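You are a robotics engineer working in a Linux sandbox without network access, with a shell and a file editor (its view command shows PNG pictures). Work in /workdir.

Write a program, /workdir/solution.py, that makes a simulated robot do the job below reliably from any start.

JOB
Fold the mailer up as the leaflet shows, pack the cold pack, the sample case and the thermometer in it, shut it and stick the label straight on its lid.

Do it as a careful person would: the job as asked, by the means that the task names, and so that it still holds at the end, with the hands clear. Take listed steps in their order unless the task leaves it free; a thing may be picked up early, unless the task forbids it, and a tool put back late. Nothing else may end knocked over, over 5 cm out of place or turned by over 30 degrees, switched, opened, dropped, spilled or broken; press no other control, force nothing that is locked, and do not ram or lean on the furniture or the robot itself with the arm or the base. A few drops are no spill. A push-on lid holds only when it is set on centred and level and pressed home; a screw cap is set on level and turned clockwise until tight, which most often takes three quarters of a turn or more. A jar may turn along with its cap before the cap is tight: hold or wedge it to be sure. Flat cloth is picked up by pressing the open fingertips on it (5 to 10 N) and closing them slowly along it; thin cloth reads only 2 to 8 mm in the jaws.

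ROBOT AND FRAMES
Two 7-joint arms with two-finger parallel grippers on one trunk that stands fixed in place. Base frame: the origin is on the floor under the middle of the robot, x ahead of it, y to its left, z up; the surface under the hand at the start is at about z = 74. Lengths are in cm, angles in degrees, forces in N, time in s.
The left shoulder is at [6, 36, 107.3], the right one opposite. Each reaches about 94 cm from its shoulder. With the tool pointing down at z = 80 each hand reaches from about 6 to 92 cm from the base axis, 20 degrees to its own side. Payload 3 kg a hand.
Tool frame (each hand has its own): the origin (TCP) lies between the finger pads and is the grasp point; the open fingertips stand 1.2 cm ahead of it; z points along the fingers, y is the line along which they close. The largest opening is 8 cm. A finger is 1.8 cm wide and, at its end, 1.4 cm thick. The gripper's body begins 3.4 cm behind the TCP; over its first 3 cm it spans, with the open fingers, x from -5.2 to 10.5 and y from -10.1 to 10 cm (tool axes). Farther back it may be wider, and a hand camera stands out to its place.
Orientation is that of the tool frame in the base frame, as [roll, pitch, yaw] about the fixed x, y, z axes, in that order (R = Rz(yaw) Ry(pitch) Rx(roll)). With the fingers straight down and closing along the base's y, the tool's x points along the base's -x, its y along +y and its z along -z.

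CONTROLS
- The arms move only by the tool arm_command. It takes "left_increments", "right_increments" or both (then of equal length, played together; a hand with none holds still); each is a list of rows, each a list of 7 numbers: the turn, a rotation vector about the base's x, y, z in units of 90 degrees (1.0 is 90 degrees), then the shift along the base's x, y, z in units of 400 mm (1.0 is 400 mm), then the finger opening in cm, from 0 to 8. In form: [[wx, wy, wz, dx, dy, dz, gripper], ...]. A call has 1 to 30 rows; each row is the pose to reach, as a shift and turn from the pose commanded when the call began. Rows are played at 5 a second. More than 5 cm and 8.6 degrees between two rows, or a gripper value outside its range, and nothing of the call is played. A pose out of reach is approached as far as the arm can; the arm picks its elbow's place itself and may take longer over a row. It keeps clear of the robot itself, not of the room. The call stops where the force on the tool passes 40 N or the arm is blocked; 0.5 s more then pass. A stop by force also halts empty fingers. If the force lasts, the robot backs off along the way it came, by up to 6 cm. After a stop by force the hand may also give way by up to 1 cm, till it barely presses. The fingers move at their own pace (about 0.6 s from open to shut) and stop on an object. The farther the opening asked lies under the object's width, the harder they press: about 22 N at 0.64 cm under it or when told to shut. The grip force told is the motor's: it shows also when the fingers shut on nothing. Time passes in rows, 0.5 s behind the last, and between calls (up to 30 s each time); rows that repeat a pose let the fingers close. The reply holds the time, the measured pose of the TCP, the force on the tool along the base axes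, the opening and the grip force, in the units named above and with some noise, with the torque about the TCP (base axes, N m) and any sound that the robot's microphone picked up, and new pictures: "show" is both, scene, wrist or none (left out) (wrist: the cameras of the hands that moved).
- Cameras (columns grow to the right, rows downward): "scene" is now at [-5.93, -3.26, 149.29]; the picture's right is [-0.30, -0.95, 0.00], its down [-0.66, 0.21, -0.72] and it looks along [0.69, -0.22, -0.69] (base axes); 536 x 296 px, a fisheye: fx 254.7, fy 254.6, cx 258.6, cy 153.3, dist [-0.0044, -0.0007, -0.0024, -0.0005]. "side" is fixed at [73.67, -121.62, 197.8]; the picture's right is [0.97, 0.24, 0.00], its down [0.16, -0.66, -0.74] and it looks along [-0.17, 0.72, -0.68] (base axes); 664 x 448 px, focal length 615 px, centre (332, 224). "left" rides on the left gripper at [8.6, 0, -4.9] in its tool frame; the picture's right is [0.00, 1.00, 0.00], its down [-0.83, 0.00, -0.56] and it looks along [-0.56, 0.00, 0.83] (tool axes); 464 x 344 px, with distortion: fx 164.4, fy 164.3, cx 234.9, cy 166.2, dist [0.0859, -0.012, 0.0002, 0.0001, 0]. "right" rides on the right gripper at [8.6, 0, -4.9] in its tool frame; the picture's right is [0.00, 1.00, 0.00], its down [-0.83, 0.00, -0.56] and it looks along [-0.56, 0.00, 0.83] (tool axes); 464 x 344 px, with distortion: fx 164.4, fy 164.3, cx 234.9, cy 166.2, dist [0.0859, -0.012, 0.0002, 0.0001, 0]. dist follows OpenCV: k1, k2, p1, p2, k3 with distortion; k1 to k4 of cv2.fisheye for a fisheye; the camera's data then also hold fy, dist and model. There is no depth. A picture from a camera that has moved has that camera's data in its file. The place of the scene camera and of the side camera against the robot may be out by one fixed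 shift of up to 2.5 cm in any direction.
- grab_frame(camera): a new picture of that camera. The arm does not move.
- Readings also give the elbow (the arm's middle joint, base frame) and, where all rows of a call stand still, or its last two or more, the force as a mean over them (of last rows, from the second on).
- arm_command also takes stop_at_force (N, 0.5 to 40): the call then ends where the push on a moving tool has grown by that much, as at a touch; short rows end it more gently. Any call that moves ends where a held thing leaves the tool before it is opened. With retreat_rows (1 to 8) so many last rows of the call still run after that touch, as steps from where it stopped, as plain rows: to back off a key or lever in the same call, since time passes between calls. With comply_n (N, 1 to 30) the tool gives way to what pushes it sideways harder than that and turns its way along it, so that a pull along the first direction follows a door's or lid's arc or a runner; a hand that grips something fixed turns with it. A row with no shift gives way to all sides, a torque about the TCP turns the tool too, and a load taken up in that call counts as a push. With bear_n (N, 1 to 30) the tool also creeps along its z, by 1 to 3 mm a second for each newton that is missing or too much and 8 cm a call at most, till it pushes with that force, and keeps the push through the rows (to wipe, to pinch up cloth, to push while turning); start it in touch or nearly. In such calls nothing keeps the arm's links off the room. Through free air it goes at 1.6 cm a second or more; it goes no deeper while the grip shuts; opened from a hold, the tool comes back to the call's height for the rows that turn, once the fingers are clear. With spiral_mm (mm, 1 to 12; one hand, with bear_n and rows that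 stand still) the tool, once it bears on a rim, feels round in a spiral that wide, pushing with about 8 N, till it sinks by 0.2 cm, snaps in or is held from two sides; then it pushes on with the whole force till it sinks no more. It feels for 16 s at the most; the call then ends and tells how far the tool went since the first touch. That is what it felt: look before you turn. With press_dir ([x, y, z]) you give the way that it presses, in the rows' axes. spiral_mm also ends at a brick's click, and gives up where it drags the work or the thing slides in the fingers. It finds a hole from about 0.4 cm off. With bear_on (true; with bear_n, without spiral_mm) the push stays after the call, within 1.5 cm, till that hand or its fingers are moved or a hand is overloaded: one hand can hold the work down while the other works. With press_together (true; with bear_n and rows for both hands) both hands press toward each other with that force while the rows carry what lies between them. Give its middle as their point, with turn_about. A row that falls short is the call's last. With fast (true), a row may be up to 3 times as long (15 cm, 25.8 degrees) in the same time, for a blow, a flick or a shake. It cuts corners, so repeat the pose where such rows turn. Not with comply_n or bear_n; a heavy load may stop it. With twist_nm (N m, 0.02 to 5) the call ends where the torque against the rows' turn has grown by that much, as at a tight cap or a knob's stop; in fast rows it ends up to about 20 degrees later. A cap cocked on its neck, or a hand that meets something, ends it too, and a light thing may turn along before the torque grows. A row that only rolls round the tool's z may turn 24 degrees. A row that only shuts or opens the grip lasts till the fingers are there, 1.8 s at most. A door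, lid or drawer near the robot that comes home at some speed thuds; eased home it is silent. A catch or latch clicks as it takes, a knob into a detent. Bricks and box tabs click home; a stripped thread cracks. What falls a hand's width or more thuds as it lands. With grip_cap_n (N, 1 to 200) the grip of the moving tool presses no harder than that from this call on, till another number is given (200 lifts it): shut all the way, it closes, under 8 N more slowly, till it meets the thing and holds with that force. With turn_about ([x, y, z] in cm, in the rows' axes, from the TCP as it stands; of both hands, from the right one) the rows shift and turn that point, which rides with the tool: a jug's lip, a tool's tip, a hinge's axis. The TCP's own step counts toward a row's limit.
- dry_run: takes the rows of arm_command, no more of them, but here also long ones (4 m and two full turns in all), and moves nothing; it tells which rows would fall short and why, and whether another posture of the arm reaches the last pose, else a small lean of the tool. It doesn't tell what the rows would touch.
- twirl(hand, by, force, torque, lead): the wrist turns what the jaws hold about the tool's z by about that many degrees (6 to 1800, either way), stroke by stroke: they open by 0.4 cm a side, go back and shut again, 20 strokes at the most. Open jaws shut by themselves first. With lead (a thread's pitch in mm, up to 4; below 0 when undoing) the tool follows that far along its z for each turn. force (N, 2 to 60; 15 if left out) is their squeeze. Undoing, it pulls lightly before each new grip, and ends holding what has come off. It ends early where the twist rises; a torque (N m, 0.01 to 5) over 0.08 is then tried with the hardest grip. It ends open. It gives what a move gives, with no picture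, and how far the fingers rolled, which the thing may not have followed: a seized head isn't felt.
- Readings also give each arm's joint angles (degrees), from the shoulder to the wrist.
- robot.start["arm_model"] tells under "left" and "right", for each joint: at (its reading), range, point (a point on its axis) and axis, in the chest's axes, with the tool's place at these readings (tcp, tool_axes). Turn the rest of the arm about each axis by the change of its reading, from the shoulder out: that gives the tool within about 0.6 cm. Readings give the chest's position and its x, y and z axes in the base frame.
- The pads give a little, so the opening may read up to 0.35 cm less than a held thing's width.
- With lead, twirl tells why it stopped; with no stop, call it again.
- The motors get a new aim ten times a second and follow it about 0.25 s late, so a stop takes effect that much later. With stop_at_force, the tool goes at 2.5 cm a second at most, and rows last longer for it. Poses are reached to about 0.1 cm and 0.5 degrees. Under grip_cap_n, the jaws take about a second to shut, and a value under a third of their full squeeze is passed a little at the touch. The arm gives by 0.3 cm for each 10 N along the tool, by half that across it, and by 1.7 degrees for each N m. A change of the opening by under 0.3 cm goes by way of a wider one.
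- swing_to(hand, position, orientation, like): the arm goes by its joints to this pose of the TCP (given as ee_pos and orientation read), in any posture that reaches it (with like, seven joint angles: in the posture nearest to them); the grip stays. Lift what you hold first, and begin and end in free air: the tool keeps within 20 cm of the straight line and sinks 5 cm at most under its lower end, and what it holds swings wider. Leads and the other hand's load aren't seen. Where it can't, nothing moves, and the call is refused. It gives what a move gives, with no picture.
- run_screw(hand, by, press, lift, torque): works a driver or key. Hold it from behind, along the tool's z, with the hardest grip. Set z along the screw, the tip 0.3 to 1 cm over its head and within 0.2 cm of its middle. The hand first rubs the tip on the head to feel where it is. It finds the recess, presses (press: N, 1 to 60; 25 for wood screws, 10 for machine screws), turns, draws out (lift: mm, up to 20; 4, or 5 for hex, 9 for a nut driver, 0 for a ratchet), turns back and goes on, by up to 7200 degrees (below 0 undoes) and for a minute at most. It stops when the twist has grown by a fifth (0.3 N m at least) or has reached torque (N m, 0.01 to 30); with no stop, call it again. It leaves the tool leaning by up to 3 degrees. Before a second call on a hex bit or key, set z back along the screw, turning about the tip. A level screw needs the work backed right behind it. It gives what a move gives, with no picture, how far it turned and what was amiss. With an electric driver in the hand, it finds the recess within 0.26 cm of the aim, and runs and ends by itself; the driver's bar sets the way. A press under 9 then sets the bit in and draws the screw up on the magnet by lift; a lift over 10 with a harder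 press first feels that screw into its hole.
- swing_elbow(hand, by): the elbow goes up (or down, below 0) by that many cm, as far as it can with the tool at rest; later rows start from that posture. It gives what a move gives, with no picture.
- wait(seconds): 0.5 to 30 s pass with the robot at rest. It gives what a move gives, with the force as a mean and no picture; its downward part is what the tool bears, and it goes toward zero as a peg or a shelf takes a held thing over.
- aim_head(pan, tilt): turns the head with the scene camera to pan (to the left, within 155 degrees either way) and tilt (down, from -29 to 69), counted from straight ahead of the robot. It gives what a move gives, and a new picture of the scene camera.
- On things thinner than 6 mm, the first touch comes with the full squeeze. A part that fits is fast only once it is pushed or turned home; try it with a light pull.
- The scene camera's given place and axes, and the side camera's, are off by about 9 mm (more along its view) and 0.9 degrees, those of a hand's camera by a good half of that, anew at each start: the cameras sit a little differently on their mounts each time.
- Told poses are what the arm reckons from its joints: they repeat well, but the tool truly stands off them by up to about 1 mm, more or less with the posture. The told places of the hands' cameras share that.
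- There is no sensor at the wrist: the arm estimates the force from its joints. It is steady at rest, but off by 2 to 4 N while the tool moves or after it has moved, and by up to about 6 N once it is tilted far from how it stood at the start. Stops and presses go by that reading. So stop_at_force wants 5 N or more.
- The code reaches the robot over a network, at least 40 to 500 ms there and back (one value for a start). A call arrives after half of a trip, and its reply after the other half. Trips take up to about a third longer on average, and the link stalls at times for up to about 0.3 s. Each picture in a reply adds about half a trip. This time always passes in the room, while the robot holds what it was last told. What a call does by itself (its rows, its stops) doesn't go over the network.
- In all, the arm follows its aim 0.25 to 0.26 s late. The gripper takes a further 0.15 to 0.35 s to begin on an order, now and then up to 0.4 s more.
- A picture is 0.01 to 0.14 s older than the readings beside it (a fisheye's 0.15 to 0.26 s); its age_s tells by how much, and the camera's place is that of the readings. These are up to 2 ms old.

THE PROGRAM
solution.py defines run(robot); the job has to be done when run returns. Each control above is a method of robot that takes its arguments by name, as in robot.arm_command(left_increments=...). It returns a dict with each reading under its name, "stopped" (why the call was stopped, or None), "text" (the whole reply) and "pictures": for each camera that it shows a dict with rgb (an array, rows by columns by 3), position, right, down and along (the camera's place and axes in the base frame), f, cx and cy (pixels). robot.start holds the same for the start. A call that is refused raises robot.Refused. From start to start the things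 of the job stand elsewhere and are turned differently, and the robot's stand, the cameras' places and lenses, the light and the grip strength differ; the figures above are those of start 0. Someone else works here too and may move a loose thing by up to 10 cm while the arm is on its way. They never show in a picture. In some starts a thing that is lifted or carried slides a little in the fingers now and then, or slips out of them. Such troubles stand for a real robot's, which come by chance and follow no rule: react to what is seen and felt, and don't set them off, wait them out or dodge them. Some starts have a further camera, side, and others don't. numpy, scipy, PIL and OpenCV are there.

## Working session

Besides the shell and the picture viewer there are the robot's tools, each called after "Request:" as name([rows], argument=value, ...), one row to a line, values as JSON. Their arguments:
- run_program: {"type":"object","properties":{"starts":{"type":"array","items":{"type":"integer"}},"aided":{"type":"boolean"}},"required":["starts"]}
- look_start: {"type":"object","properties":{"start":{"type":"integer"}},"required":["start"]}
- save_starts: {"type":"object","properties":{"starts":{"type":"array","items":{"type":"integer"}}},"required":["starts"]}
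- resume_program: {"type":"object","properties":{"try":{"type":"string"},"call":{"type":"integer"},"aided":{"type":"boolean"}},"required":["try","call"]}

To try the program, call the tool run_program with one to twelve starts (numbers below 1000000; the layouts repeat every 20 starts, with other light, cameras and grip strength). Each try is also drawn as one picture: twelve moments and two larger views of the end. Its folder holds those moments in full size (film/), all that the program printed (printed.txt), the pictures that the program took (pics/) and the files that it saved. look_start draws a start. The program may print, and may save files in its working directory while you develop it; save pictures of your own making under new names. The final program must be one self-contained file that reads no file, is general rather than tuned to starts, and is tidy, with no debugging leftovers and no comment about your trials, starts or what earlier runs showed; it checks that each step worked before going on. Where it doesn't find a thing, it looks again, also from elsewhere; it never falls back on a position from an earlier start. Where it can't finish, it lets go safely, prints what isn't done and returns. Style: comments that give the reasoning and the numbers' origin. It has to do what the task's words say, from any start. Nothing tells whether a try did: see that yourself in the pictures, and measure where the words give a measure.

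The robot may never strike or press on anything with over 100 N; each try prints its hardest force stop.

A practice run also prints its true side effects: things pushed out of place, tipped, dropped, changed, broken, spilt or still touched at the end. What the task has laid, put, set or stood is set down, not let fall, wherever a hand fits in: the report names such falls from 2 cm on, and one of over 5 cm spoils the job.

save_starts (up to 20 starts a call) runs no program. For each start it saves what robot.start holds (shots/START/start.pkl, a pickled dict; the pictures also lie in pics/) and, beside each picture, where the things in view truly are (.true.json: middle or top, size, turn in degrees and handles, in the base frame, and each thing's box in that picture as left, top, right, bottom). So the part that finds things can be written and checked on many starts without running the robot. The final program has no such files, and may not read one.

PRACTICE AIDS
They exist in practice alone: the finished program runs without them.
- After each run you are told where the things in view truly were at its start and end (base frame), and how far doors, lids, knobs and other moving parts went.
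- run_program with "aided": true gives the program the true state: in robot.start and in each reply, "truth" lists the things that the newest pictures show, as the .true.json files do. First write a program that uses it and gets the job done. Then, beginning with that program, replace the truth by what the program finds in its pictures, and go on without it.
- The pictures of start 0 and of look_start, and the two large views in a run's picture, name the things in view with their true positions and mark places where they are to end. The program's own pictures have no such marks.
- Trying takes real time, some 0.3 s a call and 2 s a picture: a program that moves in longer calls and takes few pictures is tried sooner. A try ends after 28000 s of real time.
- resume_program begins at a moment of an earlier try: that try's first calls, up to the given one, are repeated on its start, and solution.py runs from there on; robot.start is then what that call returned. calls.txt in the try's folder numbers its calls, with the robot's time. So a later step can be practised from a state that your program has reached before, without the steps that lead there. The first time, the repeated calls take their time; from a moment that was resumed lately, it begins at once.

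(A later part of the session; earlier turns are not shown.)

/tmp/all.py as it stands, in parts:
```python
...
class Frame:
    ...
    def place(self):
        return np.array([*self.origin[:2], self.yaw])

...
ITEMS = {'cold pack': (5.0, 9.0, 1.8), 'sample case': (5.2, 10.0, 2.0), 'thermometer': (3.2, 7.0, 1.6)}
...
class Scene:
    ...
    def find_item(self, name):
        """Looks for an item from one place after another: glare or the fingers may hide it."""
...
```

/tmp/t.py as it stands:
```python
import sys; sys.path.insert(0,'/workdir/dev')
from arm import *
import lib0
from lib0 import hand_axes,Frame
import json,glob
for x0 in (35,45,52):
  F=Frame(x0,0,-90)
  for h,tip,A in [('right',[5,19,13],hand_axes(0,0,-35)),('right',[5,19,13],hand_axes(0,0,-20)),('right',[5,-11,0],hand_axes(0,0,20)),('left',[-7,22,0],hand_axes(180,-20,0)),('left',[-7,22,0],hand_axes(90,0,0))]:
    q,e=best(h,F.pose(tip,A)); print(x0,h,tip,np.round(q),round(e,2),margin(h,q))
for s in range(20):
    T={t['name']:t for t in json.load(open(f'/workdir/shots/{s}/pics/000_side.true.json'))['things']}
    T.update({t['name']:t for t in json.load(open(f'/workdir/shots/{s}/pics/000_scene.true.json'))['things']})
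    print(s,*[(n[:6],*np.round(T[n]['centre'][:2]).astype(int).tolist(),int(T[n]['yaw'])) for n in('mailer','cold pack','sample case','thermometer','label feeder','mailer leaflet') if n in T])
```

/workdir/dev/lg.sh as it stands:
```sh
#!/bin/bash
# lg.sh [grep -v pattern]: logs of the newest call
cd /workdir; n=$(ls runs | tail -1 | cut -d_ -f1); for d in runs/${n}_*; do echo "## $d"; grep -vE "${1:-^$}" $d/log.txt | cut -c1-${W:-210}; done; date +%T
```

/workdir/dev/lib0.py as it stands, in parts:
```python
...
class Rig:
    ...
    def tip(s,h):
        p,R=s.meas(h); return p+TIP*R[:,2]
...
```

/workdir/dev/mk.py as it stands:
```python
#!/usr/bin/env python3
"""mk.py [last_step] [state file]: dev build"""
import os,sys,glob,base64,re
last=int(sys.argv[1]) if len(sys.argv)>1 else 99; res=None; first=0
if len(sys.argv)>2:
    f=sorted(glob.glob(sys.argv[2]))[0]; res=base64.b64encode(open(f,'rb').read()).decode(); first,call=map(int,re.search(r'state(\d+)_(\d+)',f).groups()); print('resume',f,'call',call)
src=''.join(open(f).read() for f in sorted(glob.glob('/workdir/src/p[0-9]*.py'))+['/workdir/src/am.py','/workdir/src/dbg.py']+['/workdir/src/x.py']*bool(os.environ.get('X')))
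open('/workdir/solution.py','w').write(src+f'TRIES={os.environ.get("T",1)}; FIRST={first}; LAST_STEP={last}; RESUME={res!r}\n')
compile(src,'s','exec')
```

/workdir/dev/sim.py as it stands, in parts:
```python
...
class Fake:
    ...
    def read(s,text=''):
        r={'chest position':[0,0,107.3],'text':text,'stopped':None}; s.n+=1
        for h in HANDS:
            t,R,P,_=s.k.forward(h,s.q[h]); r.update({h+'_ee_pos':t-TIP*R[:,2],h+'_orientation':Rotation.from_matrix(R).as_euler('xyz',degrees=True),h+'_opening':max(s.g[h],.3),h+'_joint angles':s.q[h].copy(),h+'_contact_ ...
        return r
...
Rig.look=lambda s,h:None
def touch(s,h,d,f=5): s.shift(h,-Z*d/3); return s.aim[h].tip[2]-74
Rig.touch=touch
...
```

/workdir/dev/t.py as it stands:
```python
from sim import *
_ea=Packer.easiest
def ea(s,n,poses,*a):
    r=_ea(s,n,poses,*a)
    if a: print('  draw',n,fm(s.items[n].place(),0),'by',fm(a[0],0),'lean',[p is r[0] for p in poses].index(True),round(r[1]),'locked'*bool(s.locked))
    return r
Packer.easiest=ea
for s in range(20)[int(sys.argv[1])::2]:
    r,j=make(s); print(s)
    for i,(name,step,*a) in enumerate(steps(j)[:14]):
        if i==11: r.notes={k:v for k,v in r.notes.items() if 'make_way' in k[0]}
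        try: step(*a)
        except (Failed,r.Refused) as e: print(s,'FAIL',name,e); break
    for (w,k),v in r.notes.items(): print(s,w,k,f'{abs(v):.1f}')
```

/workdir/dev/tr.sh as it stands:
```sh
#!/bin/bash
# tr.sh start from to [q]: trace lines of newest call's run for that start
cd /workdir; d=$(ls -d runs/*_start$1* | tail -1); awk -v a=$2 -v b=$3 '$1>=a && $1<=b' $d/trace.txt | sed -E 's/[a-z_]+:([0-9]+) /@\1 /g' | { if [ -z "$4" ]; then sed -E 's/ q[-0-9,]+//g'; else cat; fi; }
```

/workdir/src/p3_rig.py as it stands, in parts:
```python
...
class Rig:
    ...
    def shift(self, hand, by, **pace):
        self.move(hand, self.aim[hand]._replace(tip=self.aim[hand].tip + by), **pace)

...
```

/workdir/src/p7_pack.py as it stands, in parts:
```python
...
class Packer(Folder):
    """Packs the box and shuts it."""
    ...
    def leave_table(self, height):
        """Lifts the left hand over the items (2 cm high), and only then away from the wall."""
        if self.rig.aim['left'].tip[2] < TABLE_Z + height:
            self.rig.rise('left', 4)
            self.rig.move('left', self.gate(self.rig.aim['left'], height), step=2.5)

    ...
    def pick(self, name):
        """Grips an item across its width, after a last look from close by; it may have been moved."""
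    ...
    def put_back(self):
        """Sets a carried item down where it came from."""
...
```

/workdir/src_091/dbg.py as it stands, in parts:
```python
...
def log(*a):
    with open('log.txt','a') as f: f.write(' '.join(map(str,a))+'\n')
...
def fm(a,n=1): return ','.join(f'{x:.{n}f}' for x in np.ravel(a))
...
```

```bash
cd /workdir/dev; python3 - <<'E'
s=open('sim.py').read()
s=s.replace("def touch(s,h,d,f=5): s.shift(h,-Z*d/3); return s.aim[h].tip[2]-74","def touch(s,h,d,f=5,step=0):\n    s.shift(h,-Z*d/(1 if step else 3)); return None if step else s.aim[h].tip[2]-74")
open('sim.py','w').write(s)
E
cp t.py draws.py; python3 t.py 0 > /tmp/a.txt & python3 t.py 1 > /tmp/b.txt; wait; cat /tmp/a.txt /tmp/b.txt
```

```text
0
  draw sample case 46,45,-59 by 0,-5,0 lean 0 5 locked
2
4
  draw sample case 43,44,91 by 9,-4,0 lean 0 5 locked
6
8
  draw cold pack 34,32,127 by 8,-0,0 lean 2 2 
  draw thermometer 44,47,-26 by 0,-7,0 lean 6 9 locked
10
  draw sample case 38,40,101 by 4,0,0 lean 2 3 locked
12
  draw sample case 39,44,85 by 2,-4,0 lean 5 5 locked
  draw thermometer 50,47,38 by 0,-7,0 lean 1 4 locked
14
  draw thermometer 62,43,110 by -0,-3,0 lean 1 3 locked
16
  draw thermometer 28,22,90 by 13,8,0 lean 2 2 
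  draw sample case 30,34,149 by 11,6,0 lean 5 5 locked
18
  draw cold pack 38,47,113 by 5,-7,0 lean 6 10 locked
  draw thermometer 37,34,62 by 4,-0,0 lean 2 2 locked
1
  draw thermometer 44,44,95 by -0,-4,0 lean 0 5 locked
3
5
  draw sample case 34,32,-101 by 6,-2,0 lean 2 2 
  draw cold pack 48,36,-144 by 2,2,0 lean 2 2 locked
7
  draw sample case 29,49,-103 by 12,-9,0 lean 6 10 locked
  draw thermometer 27,38,59 by 14,0,0 lean 2 2 locked
9
11
  draw sample case 35,39,-167 by 6,0,0 lean 2 2 locked
  draw thermometer 26,40,-44 by 15,-0,0 lean 5 6 locked
13
  draw sample case 30,25,161 by 10,2,0 lean 2 2 locked
15
17
  draw thermometer 58,44,-56 by 0,-4,0 lean 1 3 locked
19
  draw thermometer 45,44,-53 by 0,-4,0 lean 0 5 locked
```

```bash
cd /workdir; cp src/x.py src/x2.py; cat > src/x.py <<'E'
_ea=Packer.easiest
def ea(s,n,poses,*a):
    r=_ea(s,n,poses,*a); log('  easiest',n,fm(s.items[n].place(),0),[p is r[0] for p in poses].index(True),'of',len(poses),'strain',np.round(r[1]),*[fm(x,0) for x in a]); return r
Packer.easiest=ea
_st=steps
def steps(job):
    def one(n):
        log('==',n,COUNT[1]); job.find_item(n); log('  width',job.pick(n)); job.leave_table(12); job.put_back(); job.leave_table(12)
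    return _st(job)[:1]+[('pick '+n,one,n) for n in ITEMS]+[('away',job.back_off)]
E
X=1 T=3 dev/mk.py
```

```text
(no output)
```

Request:
run_program(starts=[107,108,111,112,116,78], aided=true)

```text
start 107: the program ran to its end; ended at 247 s after 131 calls; force stops 0; side effects: none; picture: runs/093_start107/film.png
truly, at the start (base frame, cm): mailer middle [33.6, -3.4, 74.1], turned -101.0 degrees; cold pack middle [55.7, 29.5, 74.9], turned 17.0 degrees; mailer inside top [34.0, -3.5, 74.3], turned -101.0 degrees; sample case middle [29.0, 49.3, 75.0], turned -103.0 degrees; thermometer middle [27.1, 37.9, 74.8], turned 59.0 degrees; label middle [35.1, -34.9, 81.5], turned -88.0 degrees; mailer lid middle [52.2, -7.0, 74.1], turned to -0.0 degrees (shut 90.0, open 0.0); mailer tuck flap middle [61.1, -8.7, 74.1], turned to -0.0 degrees (shut 90.0, open 0.0); mailer right lid wing middle [50.2, -18.4, 74.1], turned to 0.0 degrees (shut 90.0, open 0.0); mailer back wall middle [43.0, -5.3, 74.1], turned to -0.0 degrees (shut 90.0, open 0.0); mailer left lid wing middle [54.5, 4.3, 74.1], turned to 0.0 degrees (shut 90.0, open 0.0); mailer right back ear middle [40.5, -17.9, 74.1], turned to 0.0 degrees (shut 90.0, open 0.0); mailer left back ear middle [45.3, 7.4, 74.1], turned to 0.0 degrees (shut 90.0, open 0.0); mailer leaflet middle [79.6, 0.0, 87.3], turned -90.0 degrees; mailer left inner wall middle [37.5, 16.6, 74.1], turned to 0.0 degrees (shut 90.0, open 0.0); mailer right outer wall middle [31.1, -16.7, 74.1], turned to 0.0 degrees (shut 90.0, open 0.0)
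truly, at the end (base frame, cm): mailer middle [33.6, -3.4, 74.1], turned -101.0 degrees; cold pack middle [55.8, 29.5, 74.9], turned 17.0 degrees; mailer inside top [34.0, -3.5, 74.3], turned -101.0 degrees; sample case middle [39.2, 41.4, 75.0], turned -104.0 degrees; thermometer middle [40.6, 32.2, 74.8], turned 57.0 degrees; label middle [35.1, -34.9, 81.5], turned -88.0 degrees; label feeder middle [38.6, -34.8, 77.7], turned -88.0 degrees; mailer right lid wing middle [50.2, -18.4, 74.1], turned to 0.0 degrees (shut 90.0, open 0.0); mailer right back ear middle [40.5, -17.9, 74.1], turned to 0.0 degrees (shut 90.0, open 0.0); mailer left inner wall middle [37.5, 16.6, 74.1], turned to 0.0 degrees (shut 90.0, open 0.0); mailer right inner wall middle [29.8, -23.5, 74.1], turned to 0.0 degrees (shut 90.0, open 0.0); mailer right wall top middle [30.4, -20.1, 74.1], turned to 0.0 degrees (shut 90.0, open 0.0); mailer left wall top middle [36.8, 13.2, 74.1], turned to 0.0 degrees (shut 90.0, open 0.0); mailer right outer wall middle [31.1, -16.7, 74.1], turned to 0.0 degrees (shut 90.0, open 0.0); mailer left back ear middle [45.3, 7.4, 74.1], turned to 0.0 degrees (shut 90.0, open 0.0); mailer left outer wall middle [36.2, 9.8, 74.1], turned to 0.0 degrees (shut 90.0, open 0.0)
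truly, parts that move: mailer lid turns from 90 (shut) to 0 (open) degrees: -0 at the start, -0 to -0 on the way, -0 at the end; mailer tuck flap turns from 90 (shut) to 0 (open) degrees: -0 at the start, -0 to -0 on the way, -0 at the end; mailer right lid wing turns from 90 (shut) to 0 (open) degrees: 0 at the start, 0 to 0 on the way, 0 at the end; mailer back wall turns from 90 (shut) to 0 (open) degrees: -0 at the start, -0 to -0 on the way, -0 at the end; mailer left lid wing turns from 90 (shut) to 0 (open) degrees: 0 at the start, 0 to 0 on the way, 0 at the end; mailer right back ear turns from 90 (shut) to 0 (open) degrees: 0 at the start, 0 to 0 on the way, 0 at the end; mailer left back ear turns from 90 (shut) to 0 (open) degrees: 0 at the start, 0 to 0 on the way, 0 at the end; mailer left inner wall turns from 90 (shut) to 0 (open) degrees: 0 at the start, 0 to 0 on the way, 0 at the end

start 108: the program ran to its end; ended at 207 s after 112 calls; force stops 0; side effects: none; picture: runs/093_start108/film.png
truly, at the start (base frame, cm): mailer middle [37.8, -4.3, 74.1], turned -78.0 degrees; cold pack middle [33.5, 32.3, 74.9], turned 127.0 degrees; mailer inside top [38.2, -4.2, 74.3], turned -78.0 degrees; sample case middle [51.3, 37.5, 75.0], turned -67.0 degrees; thermometer middle [43.9, 47.2, 74.8], turned -26.0 degrees; label middle [60.2, -28.3, 81.5], turned -61.0 degrees; label feeder middle [63.3, -26.6, 77.7], turned -61.0 degrees; mailer right lid wing middle [58.9, -11.7, 74.1], turned to 0.0 degrees (shut 90.0, open 0.0); mailer right back ear middle [49.7, -15.0, 74.1], turned to 0.0 degrees (shut 90.0, open 0.0); mailer lid middle [56.4, -0.4, 74.1], turned to -0.0 degrees (shut 90.0, open 0.0); mailer back wall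 middle [47.2, -2.3, 74.1], turned to -0.0 degrees (shut 90.0, open 0.0); mailer right outer wall middle [40.6, -17.5, 74.1], turned to 0.0 degrees (shut 90.0, open 0.0); mailer tuck flap middle [65.2, 1.5, 74.1], turned to -0.0 degrees (shut 90.0, open 0.0); mailer right wall top middle [41.3, -20.9, 74.1], turned to 0.0 degrees (shut 90.0, open 0.0); mailer right inner wall middle [42.1, -24.3, 74.1], turned to 0.0 degrees (shut 90.0, open 0.0); mailer leaflet middle [85.2, 1.9, 87.3], turned -90.0 degrees
truly, at the end (base frame, cm): mailer middle [37.8, -4.3, 74.1], turned -78.0 degrees; cold pack middle [38.8, 28.5, 74.9], turned 124.0 degrees; mailer inside top [38.2, -4.2, 74.3], turned -78.0 degrees; sample case middle [49.2, 31.6, 75.0], turned -55.0 degrees; thermometer middle [41.0, 39.9, 74.8], turned -26.0 degrees; label middle [60.2, -28.3, 81.5], turned -61.0 degrees; mailer right inner wall middle [42.1, -24.3, 74.1], turned to 0.0 degrees (shut 90.0, open 0.0); label feeder middle [63.3, -26.6, 77.7], turned -61.0 degrees; mailer right wall top middle [41.3, -20.9, 74.1], turned to 0.0 degrees (shut 90.0, open 0.0); mailer right outer wall middle [40.6, -17.5, 74.1], turned to 0.0 degrees (shut 90.0, open 0.0); mailer right back ear middle [49.7, -15.0, 74.1], turned to 0.0 degrees (shut 90.0, open 0.0); mailer right front ear middle [31.3, -18.8, 74.1], turned to -0.0 degrees (shut 90.0, open 0.0); mailer left inner wall middle [33.6, 15.7, 74.1], turned to 0.0 degrees (shut 90.0, open 0.0); mailer left back ear middle [44.4, 10.2, 74.1], turned to 0.0 degrees (shut 90.0, open 0.0); mailer left lid wing middle [54.1, 10.9, 74.1], turned to 0.0 degrees (shut 90.0, open 0.0); mailer left wall top middle [34.3, 12.3, 74.1], turned to 0.0 degrees (shut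 90.0, open 0.0)
truly, parts that move: mailer right lid wing turns from 90 (shut) to 0 (open) degrees: 0 at the start, 0 to 0 on the way, 0 at the end; mailer right back ear turns from 90 (shut) to 0 (open) degrees: 0 at the start, 0 to 0 on the way, 0 at the end; mailer lid turns from 90 (shut) to 0 (open) degrees: -0 at the start, -0 to -0 on the way, -0 at the end; mailer back wall turns from 90 (shut) to 0 (open) degrees: -0 at the start, -0 to -0 on the way, -0 at the end; mailer right outer wall turns from 90 (shut) to 0 (open) degrees: 0 at the start, 0 to 0 on the way, 0 at the end; mailer tuck flap turns from 90 (shut) to 0 (open) degrees: -0 at the start, -0 to -0 on the way, -0 at the end; mailer right wall top turns from 90 (shut) to 0 (open) degrees: 0 at the start, 0 to 0 on the way, 0 at the end; mailer right inner wall turns from 90 (shut) to 0 (open) degrees: 0 at the start, 0 to 0 on the way, 0 at the end

start 111: the program ran to its end; ended at 402 s after 213 calls; force stops 0; side effects: none; picture: runs/093_start111/film.png
truly, at the start (base frame, cm): mailer middle [38.5, 5.9, 74.1], turned -60.0 degrees; cold pack middle [44.0, 33.1, 74.9], turned 166.0 degrees; mailer inside top [38.8, 6.1, 74.3], turned -60.0 degrees; sample case middle [34.6, 38.7, 75.0], turned -167.0 degrees; thermometer middle [25.6, 40.4, 74.8], turned -44.0 degrees; label middle [31.8, -35.0, 81.5], turned -129.0 degrees; mailer right back ear middle [53.0, -0.6, 74.1], turned to 0.0 degrees (shut 90.0, open 0.0); mailer right lid wing middle [60.7, 5.4, 74.1], turned to 0.0 degrees (shut 90.0, open 0.0); mailer back wall middle [46.8, 10.7, 74.1], turned to -0.0 degrees (shut 90.0, open 0.0); mailer right outer wall middle [45.2, -5.8, 74.1],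 turned to 0.0 degrees (shut 90.0, open 0.0); mailer right wall top middle [46.9, -8.8, 74.1], turned to 0.0 degrees (shut 90.0, open 0.0); mailer lid middle [54.9, 15.3, 74.1], turned to -0.0 degrees (shut 90.0, open 0.0); mailer right inner wall middle [48.6, -11.8, 74.1], turned to 0.0 degrees (shut 90.0, open 0.0); mailer leaflet middle [79.6, 0.0, 87.3], turned -90.0 degrees; mailer tuck flap middle [62.7, 19.8, 74.1], turned to -0.0 degrees (shut 90.0, open 0.0); mailer right front ear middle [36.7, -9.9, 74.1], turned to -0.0 degrees (shut 90.0, open 0.0)
truly, at the end (base frame, cm): mailer middle [38.5, 5.9, 74.1], turned -60.0 degrees; cold pack middle [46.0, 32.6, 74.9], turned 149.0 degrees; mailer inside top [38.8, 6.1, 74.3], turned -60.0 degrees; sample case middle [42.7, 42.5, 75.0], turned -144.0 degrees; thermometer middle [41.1, 33.7, 74.8], turned -40.0 degrees; label middle [31.8, -35.0, 81.5], turned -129.0 degrees; label feeder middle [34.6, -37.2, 77.7], turned -129.0 degrees; mailer left lid wing middle [49.3, 25.4, 74.1], turned to 0.0 degrees (shut 90.0, open 0.0); mailer left back ear middle [40.3, 21.8, 74.1], turned to 0.0 degrees (shut 90.0, open 0.0); mailer lid middle [54.9, 15.3, 74.1], turned to -0.0 degrees (shut 90.0, open 0.0); mailer tuck flap middle [62.7, 19.8, 74.1], turned to -0.0 degrees (shut 90.0, open 0.0); mailer right inner wall middle [48.6, -11.8, 74.1], turned to 0.0 degrees (shut 90.0, open 0.0); mailer left wall top middle [30.0, 20.7, 74.1], turned to 0.0 degrees (shut 90.0, open 0.0); mailer left inner wall middle [28.3, 23.6, 74.1], turned to 0.0 degrees (shut 90.0, open 0.0); mailer left outer wall middle [31.8, 17.6, 74.1], turned to 0.0 degrees (shut 90.0, open 0.0); mailer back wall middle [46.8, 10.7, 74.1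], turned to -0.0 degrees (shut 90.0, open 0.0)
truly, parts that move: mailer right back ear turns from 90 (shut) to 0 (open) degrees: 0 at the start, 0 to 0 on the way, 0 at the end; mailer right lid wing turns from 90 (shut) to 0 (open) degrees: 0 at the start, 0 to 0 on the way, 0 at the end; mailer back wall turns from 90 (shut) to 0 (open) degrees: -0 at the start, -0 to -0 on the way, -0 at the end; mailer right outer wall turns from 90 (shut) to 0 (open) degrees: 0 at the start, 0 to 0 on the way, 0 at the end; mailer right wall top turns from 90 (shut) to 0 (open) degrees: 0 at the start, 0 to 0 on the way, 0 at the end; mailer lid turns from 90 (shut) to 0 (open) degrees: -0 at the start, -0 to -0 on the way, -0 at the end; mailer right inner wall turns from 90 (shut) to 0 (open) degrees: 0 at the start, 0 to 0 on the way, 0 at the end; mailer tuck flap turns from 90 (shut) to 0 (open) degrees: -0 at the start, -0 to -0 on the way, -0 at the end

start 112: the program ran to its end; ended at 258 s after 129 calls; force stops 0; side effects: none; picture: runs/093_start112/film.png
truly, at the start (base frame, cm): mailer middle [39.2, 4.1, 74.1], turned -113.0 degrees; cold pack middle [48.1, 34.2, 74.9], turned 38.0 degrees; mailer inside top [39.6, 3.9, 74.3], turned -113.0 degrees; sample case middle [38.7, 44.4, 75.0], turned 85.0 degrees; thermometer middle [49.7, 47.3, 74.8], turned 38.0 degrees; label middle [61.5, -30.8, 81.5], turned -80.0 degrees; mailer left inner wall middle [47.3, 22.9, 74.1], turned to 0.0 degrees (shut 90.0, open 0.0); mailer left wall top middle [45.9, 19.7, 74.1], turned to 0.0 degrees (shut 90.0, open 0.0); mailer back wall middle [48.0, 0.3, 74.1], turned to -0.0 degrees (shut 90.0, open 0.0); mailer lid middle [56.7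, -3.4, 74.1], turned to -0.0 degrees (shut 90.0, open 0.0); mailer right back ear middle [42.9, -11.4, 74.1], turned to 0.0 degrees (shut 90.0, open 0.0); mailer left front ear middle [35.6, 19.6, 74.1], turned to -0.0 degrees (shut 90.0, open 0.0); mailer right lid wing middle [52.2, -14.0, 74.1], turned to 0.0 degrees (shut 90.0, open 0.0); mailer left outer wall middle [44.6, 16.5, 74.1], turned to 0.0 degrees (shut 90.0, open 0.0); mailer right outer wall middle [33.9, -8.3, 74.1], turned to 0.0 degrees (shut 90.0, open 0.0); mailer left back ear middle [53.0, 12.2, 74.1], turned to 0.0 degrees (shut 90.0, open 0.0)
truly, at the end (base frame, cm): mailer middle [39.4, 2.7, 74.1], turned -116.0 degrees; cold pack middle [50.6, 27.8, 74.9], turned 40.0 degrees; mailer inside top [39.8, 2.5, 74.3], turned -116.0 degrees; sample case middle [41.0, 38.1, 75.0], turned 85.0 degrees; thermometer middle [52.2, 38.1, 74.8], turned 36.0 degrees; label middle [61.5, -30.8, 81.5], turned -80.0 degrees; mailer left inner wall middle [48.4, 21.0, 74.2], turned to -0.0 degrees (shut 90.0, open 0.0); label feeder middle [65.0, -30.2, 77.7], turned -80.0 degrees; mailer left wall top middle [46.9, 17.9, 74.2], turned to -0.0 degrees (shut 90.0, open 0.0); mailer right lid wing middle [51.4, -16.1, 74.2], turned to 0.0 degrees (shut 90.0, open 0.0); mailer left outer wall middle [45.4, 14.8, 74.2], turned to 0.0 degrees (shut 90.0, open 0.0); mailer left front ear middle [36.6, 18.4, 74.2], turned to 0.0 degrees (shut 90.0, open 0.0); mailer right back ear middle [42.2, -13.0, 74.2], turned to 0.0 degrees (shut 90.0, open 0.0); mailer left back ear middle [53.5, 10.1, 74.2], turned to 0.0 degrees (shut 90.0, open 0.0); mailer right inner wall middle [30.4, -15.6, 74.2], turned to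 -0.0 degrees (shut 90.0, open 0.0); mailer right wall top middle [31.9, -12.6, 74.2], turned to -0.0 degrees (shut 90.0, open 0.0)
truly, parts that move: mailer left inner wall turns from 90 (shut) to 0 (open) degrees: 0 at the start, 0 to 0 on the way, -0 at the end; mailer left wall top turns from 90 (shut) to 0 (open) degrees: 0 at the start, 0 to 0 on the way, -0 at the end; mailer back wall turns from 90 (shut) to 0 (open) degrees: -0 at the start, -0 to -0 on the way, -0 at the end; mailer lid turns from 90 (shut) to 0 (open) degrees: -0 at the start, -0 to -0 on the way, -0 at the end; mailer right back ear turns from 90 (shut) to 0 (open) degrees: 0 at the start, 0 to 0 on the way, 0 at the end; mailer left front ear turns from 90 (shut) to 0 (open) degrees: -0 at the start, -0 to -0 on the way, 0 at the end; mailer right lid wing turns from 90 (shut) to 0 (open) degrees: 0 at the start, 0 to 0 on the way, 0 at the end; mailer left outer wall turns from 90 (shut) to 0 (open) degrees: 0 at the start, 0 to 0 on the way, 0 at the end

start 116: the program ran to its end; ended at 290 s after 134 calls; force stops 0; side effects: none; picture: runs/093_start116/film.png
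truly, at the start (base frame, cm): mailer middle [37.5, -0.7, 74.1], turned -99.0 degrees; cold pack middle [47.4, 38.6, 74.9], turned 95.0 degrees; mailer inside top [37.9, -0.8, 74.3], turned -99.0 degrees; sample case middle [30.0, 33.9, 75.0], turned 149.0 degrees; thermometer middle [27.8, 22.0, 74.8], turned 90.0 degrees; label middle [32.4, -32.3, 81.5], turned -129.0 degrees; mailer right lid wing middle [54.6, -15.1, 74.1], turned to 0.0 degrees (shut 90.0, open 0.0); mailer right back ear middle [44.9, -14.9, 74.1], turned to 0.0 degrees (shut 90.0, open 0.0); mailer lid middle [56.3, -3.6, 74.1], turned to -0.0 degrees (shut 90.0, open 0.0); mailer tuck flap middle [65.2, -5.0, 74.1], turned to -0.0 degrees (shut 90.0, open 0.0); mailer back wall middle [47.0, -2.2, 74.1], turned to -0.0 degrees (shut 90.0, open 0.0); mailer right outer wall middle [35.5, -14.0, 74.1], turned to 0.0 degrees (shut 90.0, open 0.0); mailer leaflet middle [79.7, -0.3, 87.3], turned -91.0 degrees; mailer right wall top middle [34.9, -17.5, 74.1], turned to 0.0 degrees (shut 90.0, open 0.0); mailer right inner wall middle [34.4, -20.9, 74.1], turned to 0.0 degrees (shut 90.0, open 0.0); mailer left lid wing middle [58.2, 7.8, 74.1], turned to 0.0 degrees (shut 90.0, open 0.0)
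truly, at the end (base frame, cm): mailer middle [37.7, -0.6, 74.1], turned -100.0 degrees; cold pack middle [47.6, 38.9, 74.9], turned 94.0 degrees; mailer inside top [38.1, -0.7, 74.3], turned -100.0 degrees; sample case middle [51.3, 28.3, 75.0], turned 147.0 degrees; thermometer middle [40.8, 30.9, 74.8], turned 90.0 degrees; label middle [32.4, -32.3, 81.5], turned -129.0 degrees; label feeder middle [35.1, -34.6, 77.7], turned -129.0 degrees; mailer left inner wall middle [41.2, 19.5, 74.1], turned to 0.0 degrees (shut 90.0, open 0.0); mailer left wall top middle [40.6, 16.1, 74.1], turned to 0.0 degrees (shut 90.0, open 0.0); mailer right back ear middle [44.9, -14.9, 74.2], turned to 0.0 degrees (shut 90.0, open 0.0); mailer right inner wall middle [34.3, -20.7, 74.2], turned to -0.0 degrees (shut 90.0, open 0.0); mailer right lid wing middle [54.6, -15.2, 74.2], turned to 0.0 degrees (shut 90.0, open 0.0); mailer right wall top middle [34.9, -17.3, 74.2], turned to -0.0 degrees (shut 90.0, open 0.0); mailer left outer wall middle [40.0, 12.7, 74.2], turned to -0.0 degrees (shut 90.0, open 0.0); mailer right outer wall middle [35.5, -13.9, 74.2], turned to 0.0 degrees (shut 90.0, open 0.0); mailer left back ear middle [49.2, 10.5, 74.2], turned to 0.0 degrees (shut 90.0, open 0.0)
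truly, parts that move: mailer right lid wing turns from 90 (shut) to 0 (open) degrees: 0 at the start, 0 to 0 on the way, 0 at the end; mailer right back ear turns from 90 (shut) to 0 (open) degrees: 0 at the start, 0 to 0 on the way, 0 at the end; mailer lid turns from 90 (shut) to 0 (open) degrees: -0 at the start, -0 to -0 on the way, -0 at the end; mailer tuck flap turns from 90 (shut) to 0 (open) degrees: -0 at the start, -0 to -0 on the way, -0 at the end; mailer back wall turns from 90 (shut) to 0 (open) degrees: -0 at the start, -0 to -0 on the way, 0 at the end; mailer right outer wall turns from 90 (shut) to 0 (open) degrees: 0 at the start, 0 to 0 on the way, 0 at the end; mailer right wall top turns from 90 (shut) to 0 (open) degrees: 0 at the start, 0 to 0 on the way, -0 at the end; mailer right inner wall turns from 90 (shut) to 0 (open) degrees: 0 at the start, 0 to 0 on the way, -0 at the end

start 78: the program ran to its end; ended at 328 s after 144 calls; force stops 0; side effects: none; picture: runs/093_start78/film.png
truly, at the start (base frame, cm): mailer middle [39.9, 3.3, 74.1], turned -88.0 degrees; cold pack middle [38.3, 47.2, 74.9], turned 113.0 degrees; mailer inside top [40.3, 3.3, 74.3], turned -88.0 degrees; sample case middle [56.4, 30.2, 75.0], turned 134.0 degrees; thermometer middle [36.6, 33.5, 74.8], turned 62.0 degrees; label middle [60.3, -27.2, 81.5], turned -114.0 degrees; mailer left inner wall middle [39.0, 23.7, 74.1], turned to 0.0 degrees (shut 90.0, open 0.0); mailer left wall top middle [39.2, 20.3, 74.1], turned to 0.0 degrees (shut 90.0, open 0.0); mailer right lid wing middle [59.4, -7.4, 74.1], turned to 0.0 degrees (shut 90.0, open 0.0); mailer left back ear middle [48.8, 16.6, 74.1], turned to 0.0 degrees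 (shut 90.0, open 0.0); label feeder middle [63.5, -28.6, 77.7], turned -114.0 degrees; mailer leaflet middle [83.6, -1.7, 87.3], turned -92.0 degrees; mailer left outer wall middle [39.3, 16.8, 74.1], turned to 0.0 degrees (shut 90.0, open 0.0); mailer right back ear middle [49.8, -9.1, 74.1], turned to 0.0 degrees (shut 90.0, open 0.0); mailer left lid wing middle [58.5, 15.6, 74.1], turned to 0.0 degrees (shut 90.0, open 0.0); mailer lid middle [58.8, 4.1, 74.1], turned to 0.0 degrees (shut 90.0, open 0.0)
truly, at the end (base frame, cm): mailer middle [39.9, 3.3, 74.1], turned -88.0 degrees; cold pack middle [43.0, 40.1, 74.9], turned 111.0 degrees; mailer inside top [40.3, 3.3, 74.3], turned -88.0 degrees; sample case middle [56.5, 30.2, 75.0], turned 134.0 degrees; thermometer middle [40.7, 30.8, 74.8], turned 55.0 degrees; label middle [60.3, -27.2, 81.5], turned -114.0 degrees; label feeder middle [63.5, -28.6, 77.7], turned -114.0 degrees; mailer left inner wall middle [39.0, 23.7, 74.1], turned to 0.0 degrees (shut 90.0, open 0.0); mailer left wall top middle [39.2, 20.3, 74.1], turned to 0.0 degrees (shut 90.0, open 0.0); mailer left back ear middle [48.8, 16.6, 74.1], turned to 0.0 degrees (shut 90.0, open 0.0); mailer right inner wall middle [40.7, -17.1, 74.1], turned to 0.0 degrees (shut 90.0, open 0.0); mailer left outer wall middle [39.3, 16.8, 74.1], turned to 0.0 degrees (shut 90.0, open 0.0); mailer right wall top middle [40.6, -13.7, 74.1], turned to 0.0 degrees (shut 90.0, open 0.0); mailer left lid wing middle [58.5, 15.6, 74.1], turned to 0.0 degrees (shut 90.0, open 0.0); mailer right outer wall middle [40.5, -10.2, 74.1], turned to 0.0 degrees (shut 90.0, open 0.0); mailer right back ear middle [49.8, -9.1, 74.1], turned to 0.0 degrees (shut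 90.0, open 0.0)
truly, parts that move: mailer left inner wall turns from 90 (shut) to 0 (open) degrees: 0 at the start, 0 to 0 on the way, 0 at the end; mailer left wall top turns from 90 (shut) to 0 (open) degrees: 0 at the start, 0 to 0 on the way, 0 at the end; mailer right lid wing turns from 90 (shut) to 0 (open) degrees: 0 at the start, 0 to 0 on the way, 0 at the end; mailer left back ear turns from 90 (shut) to 0 (open) degrees: 0 at the start, 0 to 0 on the way, 0 at the end; mailer left outer wall turns from 90 (shut) to 0 (open) degrees: 0 at the start, 0 to 0 on the way, 0 at the end; mailer right back ear turns from 90 (shut) to 0 (open) degrees: 0 at the start, 0 to 0 on the way, 0 at the end; mailer left lid wing turns from 90 (shut) to 0 (open) degrees: 0 at the start, 0 to 0 on the way, 0 at the end; mailer lid turns from 90 (shut) to 0 (open) degrees: 0 at the start, 0 to 0 on the way, 0 at the end
```

```bash
cd /workdir; W=150 dev/lg.sh '^  k|table|== 0' | sed 's/easiest //; s/sample case/sc/; s/thermometer/th/; s/cold pack/cp/'
```

```text
## runs/093_start107
== cp 32
  cp 56,30,16 0 of 2 strain 0.0
  cp 56,30,16 0 of 1 strain 0.0
  width 4.96
== sc 49
  sc 29,49,78 0 of 2 strain 697.0
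  sc 29,49,78 6 of 8 strain 10.0 12,-9,0
  sc 41,40,78 0 of 2 strain 0.0
  sc 33,46,76 0 of 2 strain 453.0
  sc 33,46,76 6 of 8 strain 9.0 8,-6,0
  sc 41,40,76 0 of 2 strain 0.0
  sc 39,41,-103 0 of 1 strain 10.0
  width 5.14
== th 95
  th 27,38,55 0 of 2 strain inf
  th 27,38,55 2 of 8 strain 2.0 14,-6,0
  th 41,32,55 0 of 2 strain 0.0
  th 40,32,57 0 of 1 strain 0.0
  width 3.13
## runs/093_start108
== cp 32
  cp 34,32,-53 0 of 2 strain 36.0
  cp 34,32,-53 2 of 8 strain 2.0 7,-2,0
  cp 41,30,-53 0 of 2 strain 0.0
  cp 41,30,-55 0 of 1 strain 0.0
  width 4.95
== sc 58
  sc 51,37,-67 0 of 2 strain 0.0
  sc 51,38,-67 0 of 1 strain 0.0
  width 5.13
== th 76
  th 44,47,-26 1 of 2 strain 355.0
  th 44,47,-26 6 of 8 strain 9.0 -3,-7,0
  th 41,40,-26 1 of 2 strain 0.0
  th 41,40,-26 0 of 1 strain 0.0
  width 3.11
## runs/093_start111
== cp 33
  cp 44,33,-17 0 of 2 strain 0.0
  cp 44,33,-15 0 of 1 strain 0.0
  width 4.96
== sc 50
  sc 35,39,12 0 of 2 strain 34.0
  sc 35,39,12 2 of 8 strain 2.0 6,1,0
  sc 41,40,12 1 of 2 strain 0.0
  sc 41,40,11 0 of 1 strain 1.0
  width 5.14
== th 78
  th 26,41,-46 0 of 2 strain inf
  th 26,41,-46 5 of 8 strain 6.0 14,-14,0
PRINT A try to pick th failed: the fingers met nothing.
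== th 93
  th 28,33,-42 0 of 2 strain inf
  th 28,33,-42 2 of 8 strain 2.0 13,-0,0
  th 41,33,-42 1 of 2 strain 701.0
  th 41,33,-42 2 of 8 strain 2.0 0,0,0
  th 41,33,-42 1 of 2 strain 701.0
  th 41,33,-42 2 of 8 strain 2.0 0,0,0
  th 41,33,-42 1 of 2 strain 701.0
  th 41,33,-42 2 of 8 strain 2.0 0,0,0
  th 41,33,-42 1 of 2 strain 701.0
  th 41,33,-42 2 of 8 strain 2.0 0,0,0
  th 41,33,-42 1 of 2 strain 701.0
  th 41,33,-42 2 of 8 strain 2.0 0,0,0
PRINT A try to pick th failed: the hand does not get at the thermometer.
== th 157
  th 41,33,-49 1 of 2 strain 623.0
  th 41,33,-49 2 of 8 strain 2.0 0,1,0
  th 41,34,-49 1 of 2 strain 569.0
  th 41,34,-49 2 of 8 strain 2.0 0,0,0
  th 41,34,-49 1 of 2 strain 569.0
  th 41,34,-49 2 of 8 strain 2.0 0,0,0
  th 41,34,-32 1 of 2 strain 528.0
  th 41,34,-32 2 of 8 strain 2.0 0,-0,0
  th 41,34,-32 1 of 2 strain 551.0
  th 41,34,-32 2 of 8 strain 2.0 0,0,0
  th 41,34,-32 1 of 2 strain 551.0
  th 41,34,-32 2 of 8 strain 2.0 0,0,0
PRINT A try to pick th failed: the hand does not get at the thermometer.
PRINT Not done: pick th, away.
## runs/093_start112
== cp 32
  cp 48,34,38 0 of 2 strain 0.0
  cp 48,34,39 0 of 1 strain 0.0
  width 4.98
== sc 49
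  sc 39,44,85 0 of 2 strain 386.0
  sc 39,44,85 6 of 8 strain 9.0 2,-6,0
  sc 41,38,85 1 of 2 strain 0.0
  sc 39,44,84 0 of 2 strain 360.0
  sc 39,44,84 6 of 8 strain 9.0 2,-6,0
  sc 41,38,84 1 of 2 strain 0.0
  sc 41,38,85 0 of 1 strain 0.0
  width 5.17
== th 92
  th 50,47,39 0 of 2 strain 578.0
  th 50,47,39 1 of 8 strain 4.0 2,-9,0
  th 52,38,39 0 of 2 strain 0.0
  th 52,38,35 0 of 1 strain 0.0
  width 3.15
## runs/093_start116
== cp 32
  cp 47,39,95 0 of 2 strain 0.0
  cp 47,39,95 0 of 1 strain 0.0
  width 4.96
== sc 49
  sc 30,34,-31 0 of 2 strain inf
  sc 30,34,-31 2 of 8 strain 2.0 22,-6,0
  sc 52,28,-31 0 of 2 strain 0.0
  sc 51,28,-33 0 of 1 strain 0.0
  width 5.15
== th 79
  th 28,22,-82 0 of 2 strain 80.0
  th 28,22,-82 2 of 8 strain 2.0 13,9,0
  th 41,31,-82 1 of 2 strain 0.0
  th 28,22,-83 0 of 2 strain 96.0
  th 28,22,-83 2 of 8 strain 2.0 13,9,0
  th 41,31,-83 1 of 2 strain 0.0
  th 41,31,-90 0 of 1 strain 0.0
  width 3.14
## runs/093_start78
== cp 32
  cp 38,47,112 1 of 2 strain 479.0
  cp 38,47,112 6 of 8 strain 10.0 5,-7,0
  cp 43,40,112 1 of 2 strain 0.0
  cp 40,45,-69 0 of 2 strain 329.0
  cp 40,45,-69 6 of 8 strain 9.0 3,-5,0
  cp 43,40,-69 0 of 2 strain 0.0
  cp 40,45,104 1 of 2 strain 269.0
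  cp 40,45,104 5 of 8 strain 5.0 3,-5,0
  cp 43,40,104 1 of 2 strain 0.0
  cp 43,40,110 0 of 1 strain 0.0
  width 4.97
== sc 90
  sc 56,30,-46 1 of 2 strain 0.0
  sc 57,30,-46 0 of 1 strain 0.0
  width 5.15
== th 108
  th 33,38,56 1 of 2 strain 59.0
  th 33,38,56 2 of 8 strain 2.0 8,-7,0
  th 41,31,56 0 of 2 strain 0.0
  th 41,31,55 0 of 1 strain 0.0
  width 3.13
05:52:26
```

```bash
cd /workdir; dev/tr.sh 107 50 82 | cut -c1-62; echo; dev/tr.sh 112 50 80 | cut -c1-62; echo;  dev/tr.sh 116 80 100 | cut -c1-62; echo;  dev/tr.sh 111 79 92 | cut -c1-62; echo; dev/tr.sh 78 33 75 | cut -c1-62 | awk '{print}' | grep -E '@16(5|6)[0-9] l'
```

```text
50 @959 l:48.38,30.00,103.37 f-0,1,0 o6.47 r:47.02,-31.00,103.
51 @959 l:48.30,29.96,103.39 f-0,1,1 o7.96 r:47.02,-31.01,103.
53 @1656 @1633 l:43.46,35.61,90.65 f4,1,2 o7.96 r:47.01,-31.01
54 @1656 @1633 l:32.16,48.18,83.82 f2,2,1 o7.96 r:47.02,-31.01
56 @1669 @1658 l:32.33,48.20,77.77 f1,1,2 o0.0 r:47.02,-31.01,
57 @1669 @1658 l:32.36,48.17,77.42 f1,1,2 o0.0 r:47.02,-31.01,
58 @1669 @1658 l:32.38,48.16,77.41 f1,1,6 o0.0 r:47.01,-31.02,
59 @1669 @1658 l:32.38,48.15,77.41 f1,1,5 o0.0 r:47.01,-31.02,
60 @1669 @1658 l:32.38,48.15,77.41 f1,0,6 o0.0 r:47.01,-31.02,
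61 @1669 @1659 l:39.33,42.74,77.32 f-1,1,2 o0.0 r:47.02,-31.01
62 @1669 @1659 l:44.13,38.94,77.38 f1,1,1 o0.0 r:47.02,-31.01,
63 @1669 @1660 l:44.14,38.96,81.62 f2,3,-0 o0.0 r:47.03,-31.01
64 @1633 @1645 l:44.13,35.62,90.71 f0,-1,-0 o0.0 r:47.00,-31.0
65 @1670 @1633 l:42.99,36.52,91.16 f0,-3,1 o0.0 r:47.00,-30.99
66 @1670 @1633 l:41.00,40.01,81.68 f0,0,2 o8.0 r:47.02,-31.01,
68 @1633 @1645 l:42.95,36.49,91.19 f1,0,1 o8.0 r:47.03,-31.01,
69 @1656 @1633 l:43.51,35.58,90.64 f-0,1,2 o8.0 r:47.03,-31.04
70 @1656 @1633 l:35.91,45.26,83.79 f2,0,0 o8.0 r:47.02,-30.99,
72 @1669 @1658 l:36.20,45.29,77.82 f0,2,2 o0.0 r:47.01,-31.03,
73 @1669 @1658 l:36.20,45.27,77.41 f0,1,4 o0.0 r:47.02,-31.01,
74 @1669 @1658 l:36.20,45.27,77.41 f0,0,4 o0.0 r:47.02,-31.01,
75 @1669 @1658 l:36.15,45.13,77.41 f1,1,7 o0.0 r:47.01,-31.02,
76 @1669 @1658 l:36.15,45.13,77.40 f1,1,6 o0.0 r:47.01,-31.02,
77 @1669 @1659 l:42.94,39.64,77.40 f0,2,5 o0.0 r:47.01,-31.02,
78 @1669 @1659 l:44.10,38.69,77.41 f-0,2,5 o0.0 r:47.01,-31.01
79 @1669 @1660 l:44.14,38.70,81.71 f0,0,-0 o0.0 r:47.03,-31.00
80 @1633 @1645 l:44.08,35.63,90.67 f2,0,0 o0.0 r:47.03,-31.01,
81 @1670 @1633 l:43.01,36.51,91.19 f-0,-1,3 o0.0 r:47.03,-30.9
82 @1670 @1633 l:40.99,40.02,81.60 f0,0,3 o8.0 r:47.03,-31.01,

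50 @959 l:48.30,29.97,103.41 f0,2,1 o7.94 r:47.08,-30.95,103.1
52 @1656 @1633 l:43.48,33.59,90.65 f0,1,3 o7.94 r:47.08,-30.97
53 @1656 @1633 l:41.80,43.54,83.77 f0,2,1 o7.94 r:47.08,-30.94
55 @1669 @1658 l:41.77,43.62,77.86 f0,3,1 o0.0 r:47.06,-30.95,
56 @1669 @1658 l:41.80,43.62,77.42 f1,2,1 o0.0 r:47.08,-30.95,
57 @1669 @1658 l:41.83,43.56,77.38 f1,3,4 o0.0 r:47.08,-30.94,
58 @1669 @1658 l:41.83,43.56,77.38 f1,2,4 o0.0 r:47.08,-30.95,
59 @1669 @1658 l:41.83,43.56,77.38 f1,2,4 o0.0 r:47.08,-30.95,
60 @1669 @1659 l:44.14,37.23,77.36 f-1,5,7 o0.0 r:47.07,-30.94
61 @1669 @1660 l:44.10,37.17,81.63 f1,3,1 o0.0 r:47.11,-30.94,
62 @1633 @1645 l:44.16,33.63,90.72 f1,3,2 o0.0 r:47.10,-30.94,
63 @1670 @1633 l:43.04,34.47,91.23 f1,0,2 o0.0 r:47.08,-30.95,
64 @1670 @1633 l:40.95,38.05,81.63 f-2,2,1 o8.02 r:47.09,-30.9
66 @1633 @1645 l:42.99,34.53,91.18 f-1,0,2 o8.02 r:47.10,-30.9
67 @1656 @1633 l:43.47,33.64,90.72 f1,2,2 o8.02 r:47.07,-30.94
68 @1656 @1633 l:41.74,43.17,83.80 f1,2,2 o8.02 r:47.09,-30.94
70 @1669 @1658 l:41.74,43.38,77.82 f-0,3,1 o0.0 r:47.08,-30.94
71 @1669 @1658 l:41.75,43.36,77.36 f-1,1,3 o0.0 r:47.08,-30.94
72 @1669 @1658 l:41.75,43.36,77.36 f-1,1,3 o0.0 r:47.08,-30.95
73 @1669 @1658 l:41.72,43.24,77.34 f0,3,6 o0.0 r:47.08,-30.95,
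74 @1669 @1658 l:41.72,43.24,77.34 f-0,3,6 o0.0 r:47.08,-30.95
75 @1669 @1659 l:43.96,37.25,77.34 f1,4,5 o0.0 r:47.07,-30.95,
76 @1669 @1660 l:43.86,37.16,81.68 f1,2,1 o0.0 r:47.10,-30.94,
77 @1633 @1645 l:43.92,33.66,90.73 f0,3,2 o0.0 r:47.09,-30.94,
78 @1670 @1633 l:43.02,34.50,91.24 f0,-1,1 o0.0 r:47.09,-30.95
79 @1670 @1633 l:40.96,38.01,81.63 f-2,0,0 o8.02 r:47.09,-30.9

80 @959 l:48.33,29.98,103.46 f1,2,-0 o6.66 r:47.01,-30.98,103.
81 @959 l:48.32,29.98,103.44 f1,2,-0 o7.97 r:47.01,-30.98,103.
83 @1656 @1633 l:43.61,22.15,91.03 f0,2,0 o7.97 r:47.00,-30.97
84 @1656 @1633 l:29.74,22.11,83.51 f1,2,1 o7.97 r:47.00,-30.97
86 @1669 @1658 l:29.35,22.18,77.47 f-0,2,-0 o0.0 r:47.01,-31.0
87 @1669 @1658 l:29.36,22.19,77.10 f0,2,0 o0.0 r:47.01,-30.98,
88 @1669 @1658 l:29.35,22.19,77.10 f0,2,0 o0.0 r:47.01,-30.98,
89 @1669 @1658 l:29.36,22.19,77.08 f-1,2,8 o0.0 r:47.00,-30.98
90 @1669 @1658 l:29.36,22.19,77.10 f-0,3,1 o0.0 r:47.00,-30.98
91 @1669 @1659 l:36.70,27.38,77.13 f-1,2,-0 o0.0 r:47.01,-30.9
92 @1669 @1659 l:42.35,31.25,77.13 f-2,1,-1 o0.0 r:47.01,-30.9
93 @1669 @1660 l:42.33,31.23,82.03 f1,1,0 o0.0 r:47.00,-30.97,
94 @1633 @1645 l:43.62,31.25,90.96 f-0,2,0 o0.0 r:47.03,-30.97
95 @1670 @1633 l:43.04,31.04,91.26 f0,0,-0 o0.0 r:47.01,-30.97
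96 @1670 @1633 l:40.99,30.98,81.80 f2,1,1 o8.0 r:47.01,-30.99,
98 @1635 @1645 l:43.00,30.98,91.25 f1,-0,1 o8.0 r:47.01,-30.97
99 @1636 @959 l:48.38,30.01,103.43 f0,1,-1 o8.0 r:47.01,-30.97

79 @959 l:48.35,29.99,103.38 f-0,-0,-3 o6.64 r:47.00,-31.00,10
80 @959 l:48.35,30.00,103.39 f0,1,-3 o8.0 r:47.00,-30.99,103.2
82 @1656 @1633 l:43.65,35.91,90.82 f-1,-0,-4 o8.0 r:47.00,-31.
83 @1656 @1633 l:26.49,41.05,83.48 f-0,1,-3 o8.0 r:47.00,-30.9
85 @1669 @1658 l:26.80,40.78,77.46 f-0,2,-3 o0.0 r:47.01,-31.0
86 @1669 @1658 l:26.82,40.76,75.98 f-1,2,-3 o0.0 r:47.00,-31.0
87  l:26.81,40.76,75.98 f-1,1,-3 o0.0 r:50.05,-31.02,103.25 f0
88  l:26.81,40.78,75.96 f0,1,-3 o0.0 r:47.00,-30.99,103.15 f1,
89  l:30.58,37.62,80.91 f-2,0,-3 o0.0 r:47.02,-31.00,103.15 f1
90  l:30.57,37.65,86.81 f-2,2,-4 o0.0 r:47.03,-31.00,103.15 f1
91  l:30.56,37.69,96.89 f-1,-0,-4 o0.0 r:47.02,-31.00,103.15 f
92  l:50.61,30.48,102.83 f-1,1,-3 o0.0 r:47.00,-31.01,103.18 f

38 @1669 @1658 l:40.28,47.44,77.58 f3,1,-0 o0.0 r:47.03,-31.04
39 @1669 @1658 l:40.34,47.45,77.26 f2,0,1 o0.0 r:47.03,-31.02,
40 @1669 @1658 l:40.34,47.45,77.26 f2,0,1 o0.0 r:47.03,-31.02,
41 @1669 @1658 l:40.24,47.33,77.27 f2,0,4 o0.0 r:47.03,-31.02,
42 @1669 @1658 l:40.25,47.32,77.27 f2,0,4 o0.0 r:47.03,-31.02,
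43 @1669 @1659 l:44.88,40.20,77.12 f4,1,-1 o0.0 r:47.04,-31.02
44 @1669 @1660 l:44.92,40.17,81.61 f4,0,-1 o0.0 r:47.06,-31.01
53 @1669 @1658 l:40.80,45.24,77.62 f2,-1,0 o0.0 r:47.03,-31.02
54 @1669 @1658 l:40.90,45.18,77.24 f3,-0,0 o0.0 r:47.03,-31.01
55 @1669 @1658 l:40.93,45.22,77.23 f2,-0,3 o0.0 r:47.03,-31.03
56 @1669 @1658 l:40.94,45.21,77.23 f2,-0,3 o0.0 r:47.03,-31.02
57 @1669 @1658 l:40.93,45.20,77.23 f2,-0,3 o0.0 r:47.03,-31.02
58 @1669 @1659 l:44.55,40.07,77.14 f3,1,-1 o0.0 r:47.04,-31.02
59 @1669 @1660 l:44.49,40.10,81.62 f4,-0,-0 o0.0 r:47.06,-31.0
68 @1669 @1658 l:41.72,44.69,77.70 f4,0,-0 o0.0 r:47.03,-31.02
69 @1669 @1658 l:41.74,44.65,77.32 f4,-0,-0 o0.0 r:47.03,-31.0
70 @1669 @1658 l:41.74,44.65,77.31 f3,0,2 o0.0 r:47.03,-31.02,
71 @1669 @1658 l:41.71,44.64,77.31 f5,1,2 o0.0 r:47.03,-31.02,
72 @1669 @1658 l:41.70,44.63,77.30 f2,0,7 o0.0 r:47.02,-31.03,
73 @1669 @1659 l:44.56,40.19,77.32 f1,2,6 o0.0 r:47.02,-31.02,
74 @1669 @1660 l:44.52,40.17,81.83 f1,0,-0 o0.0 r:47.05,-31.01
```

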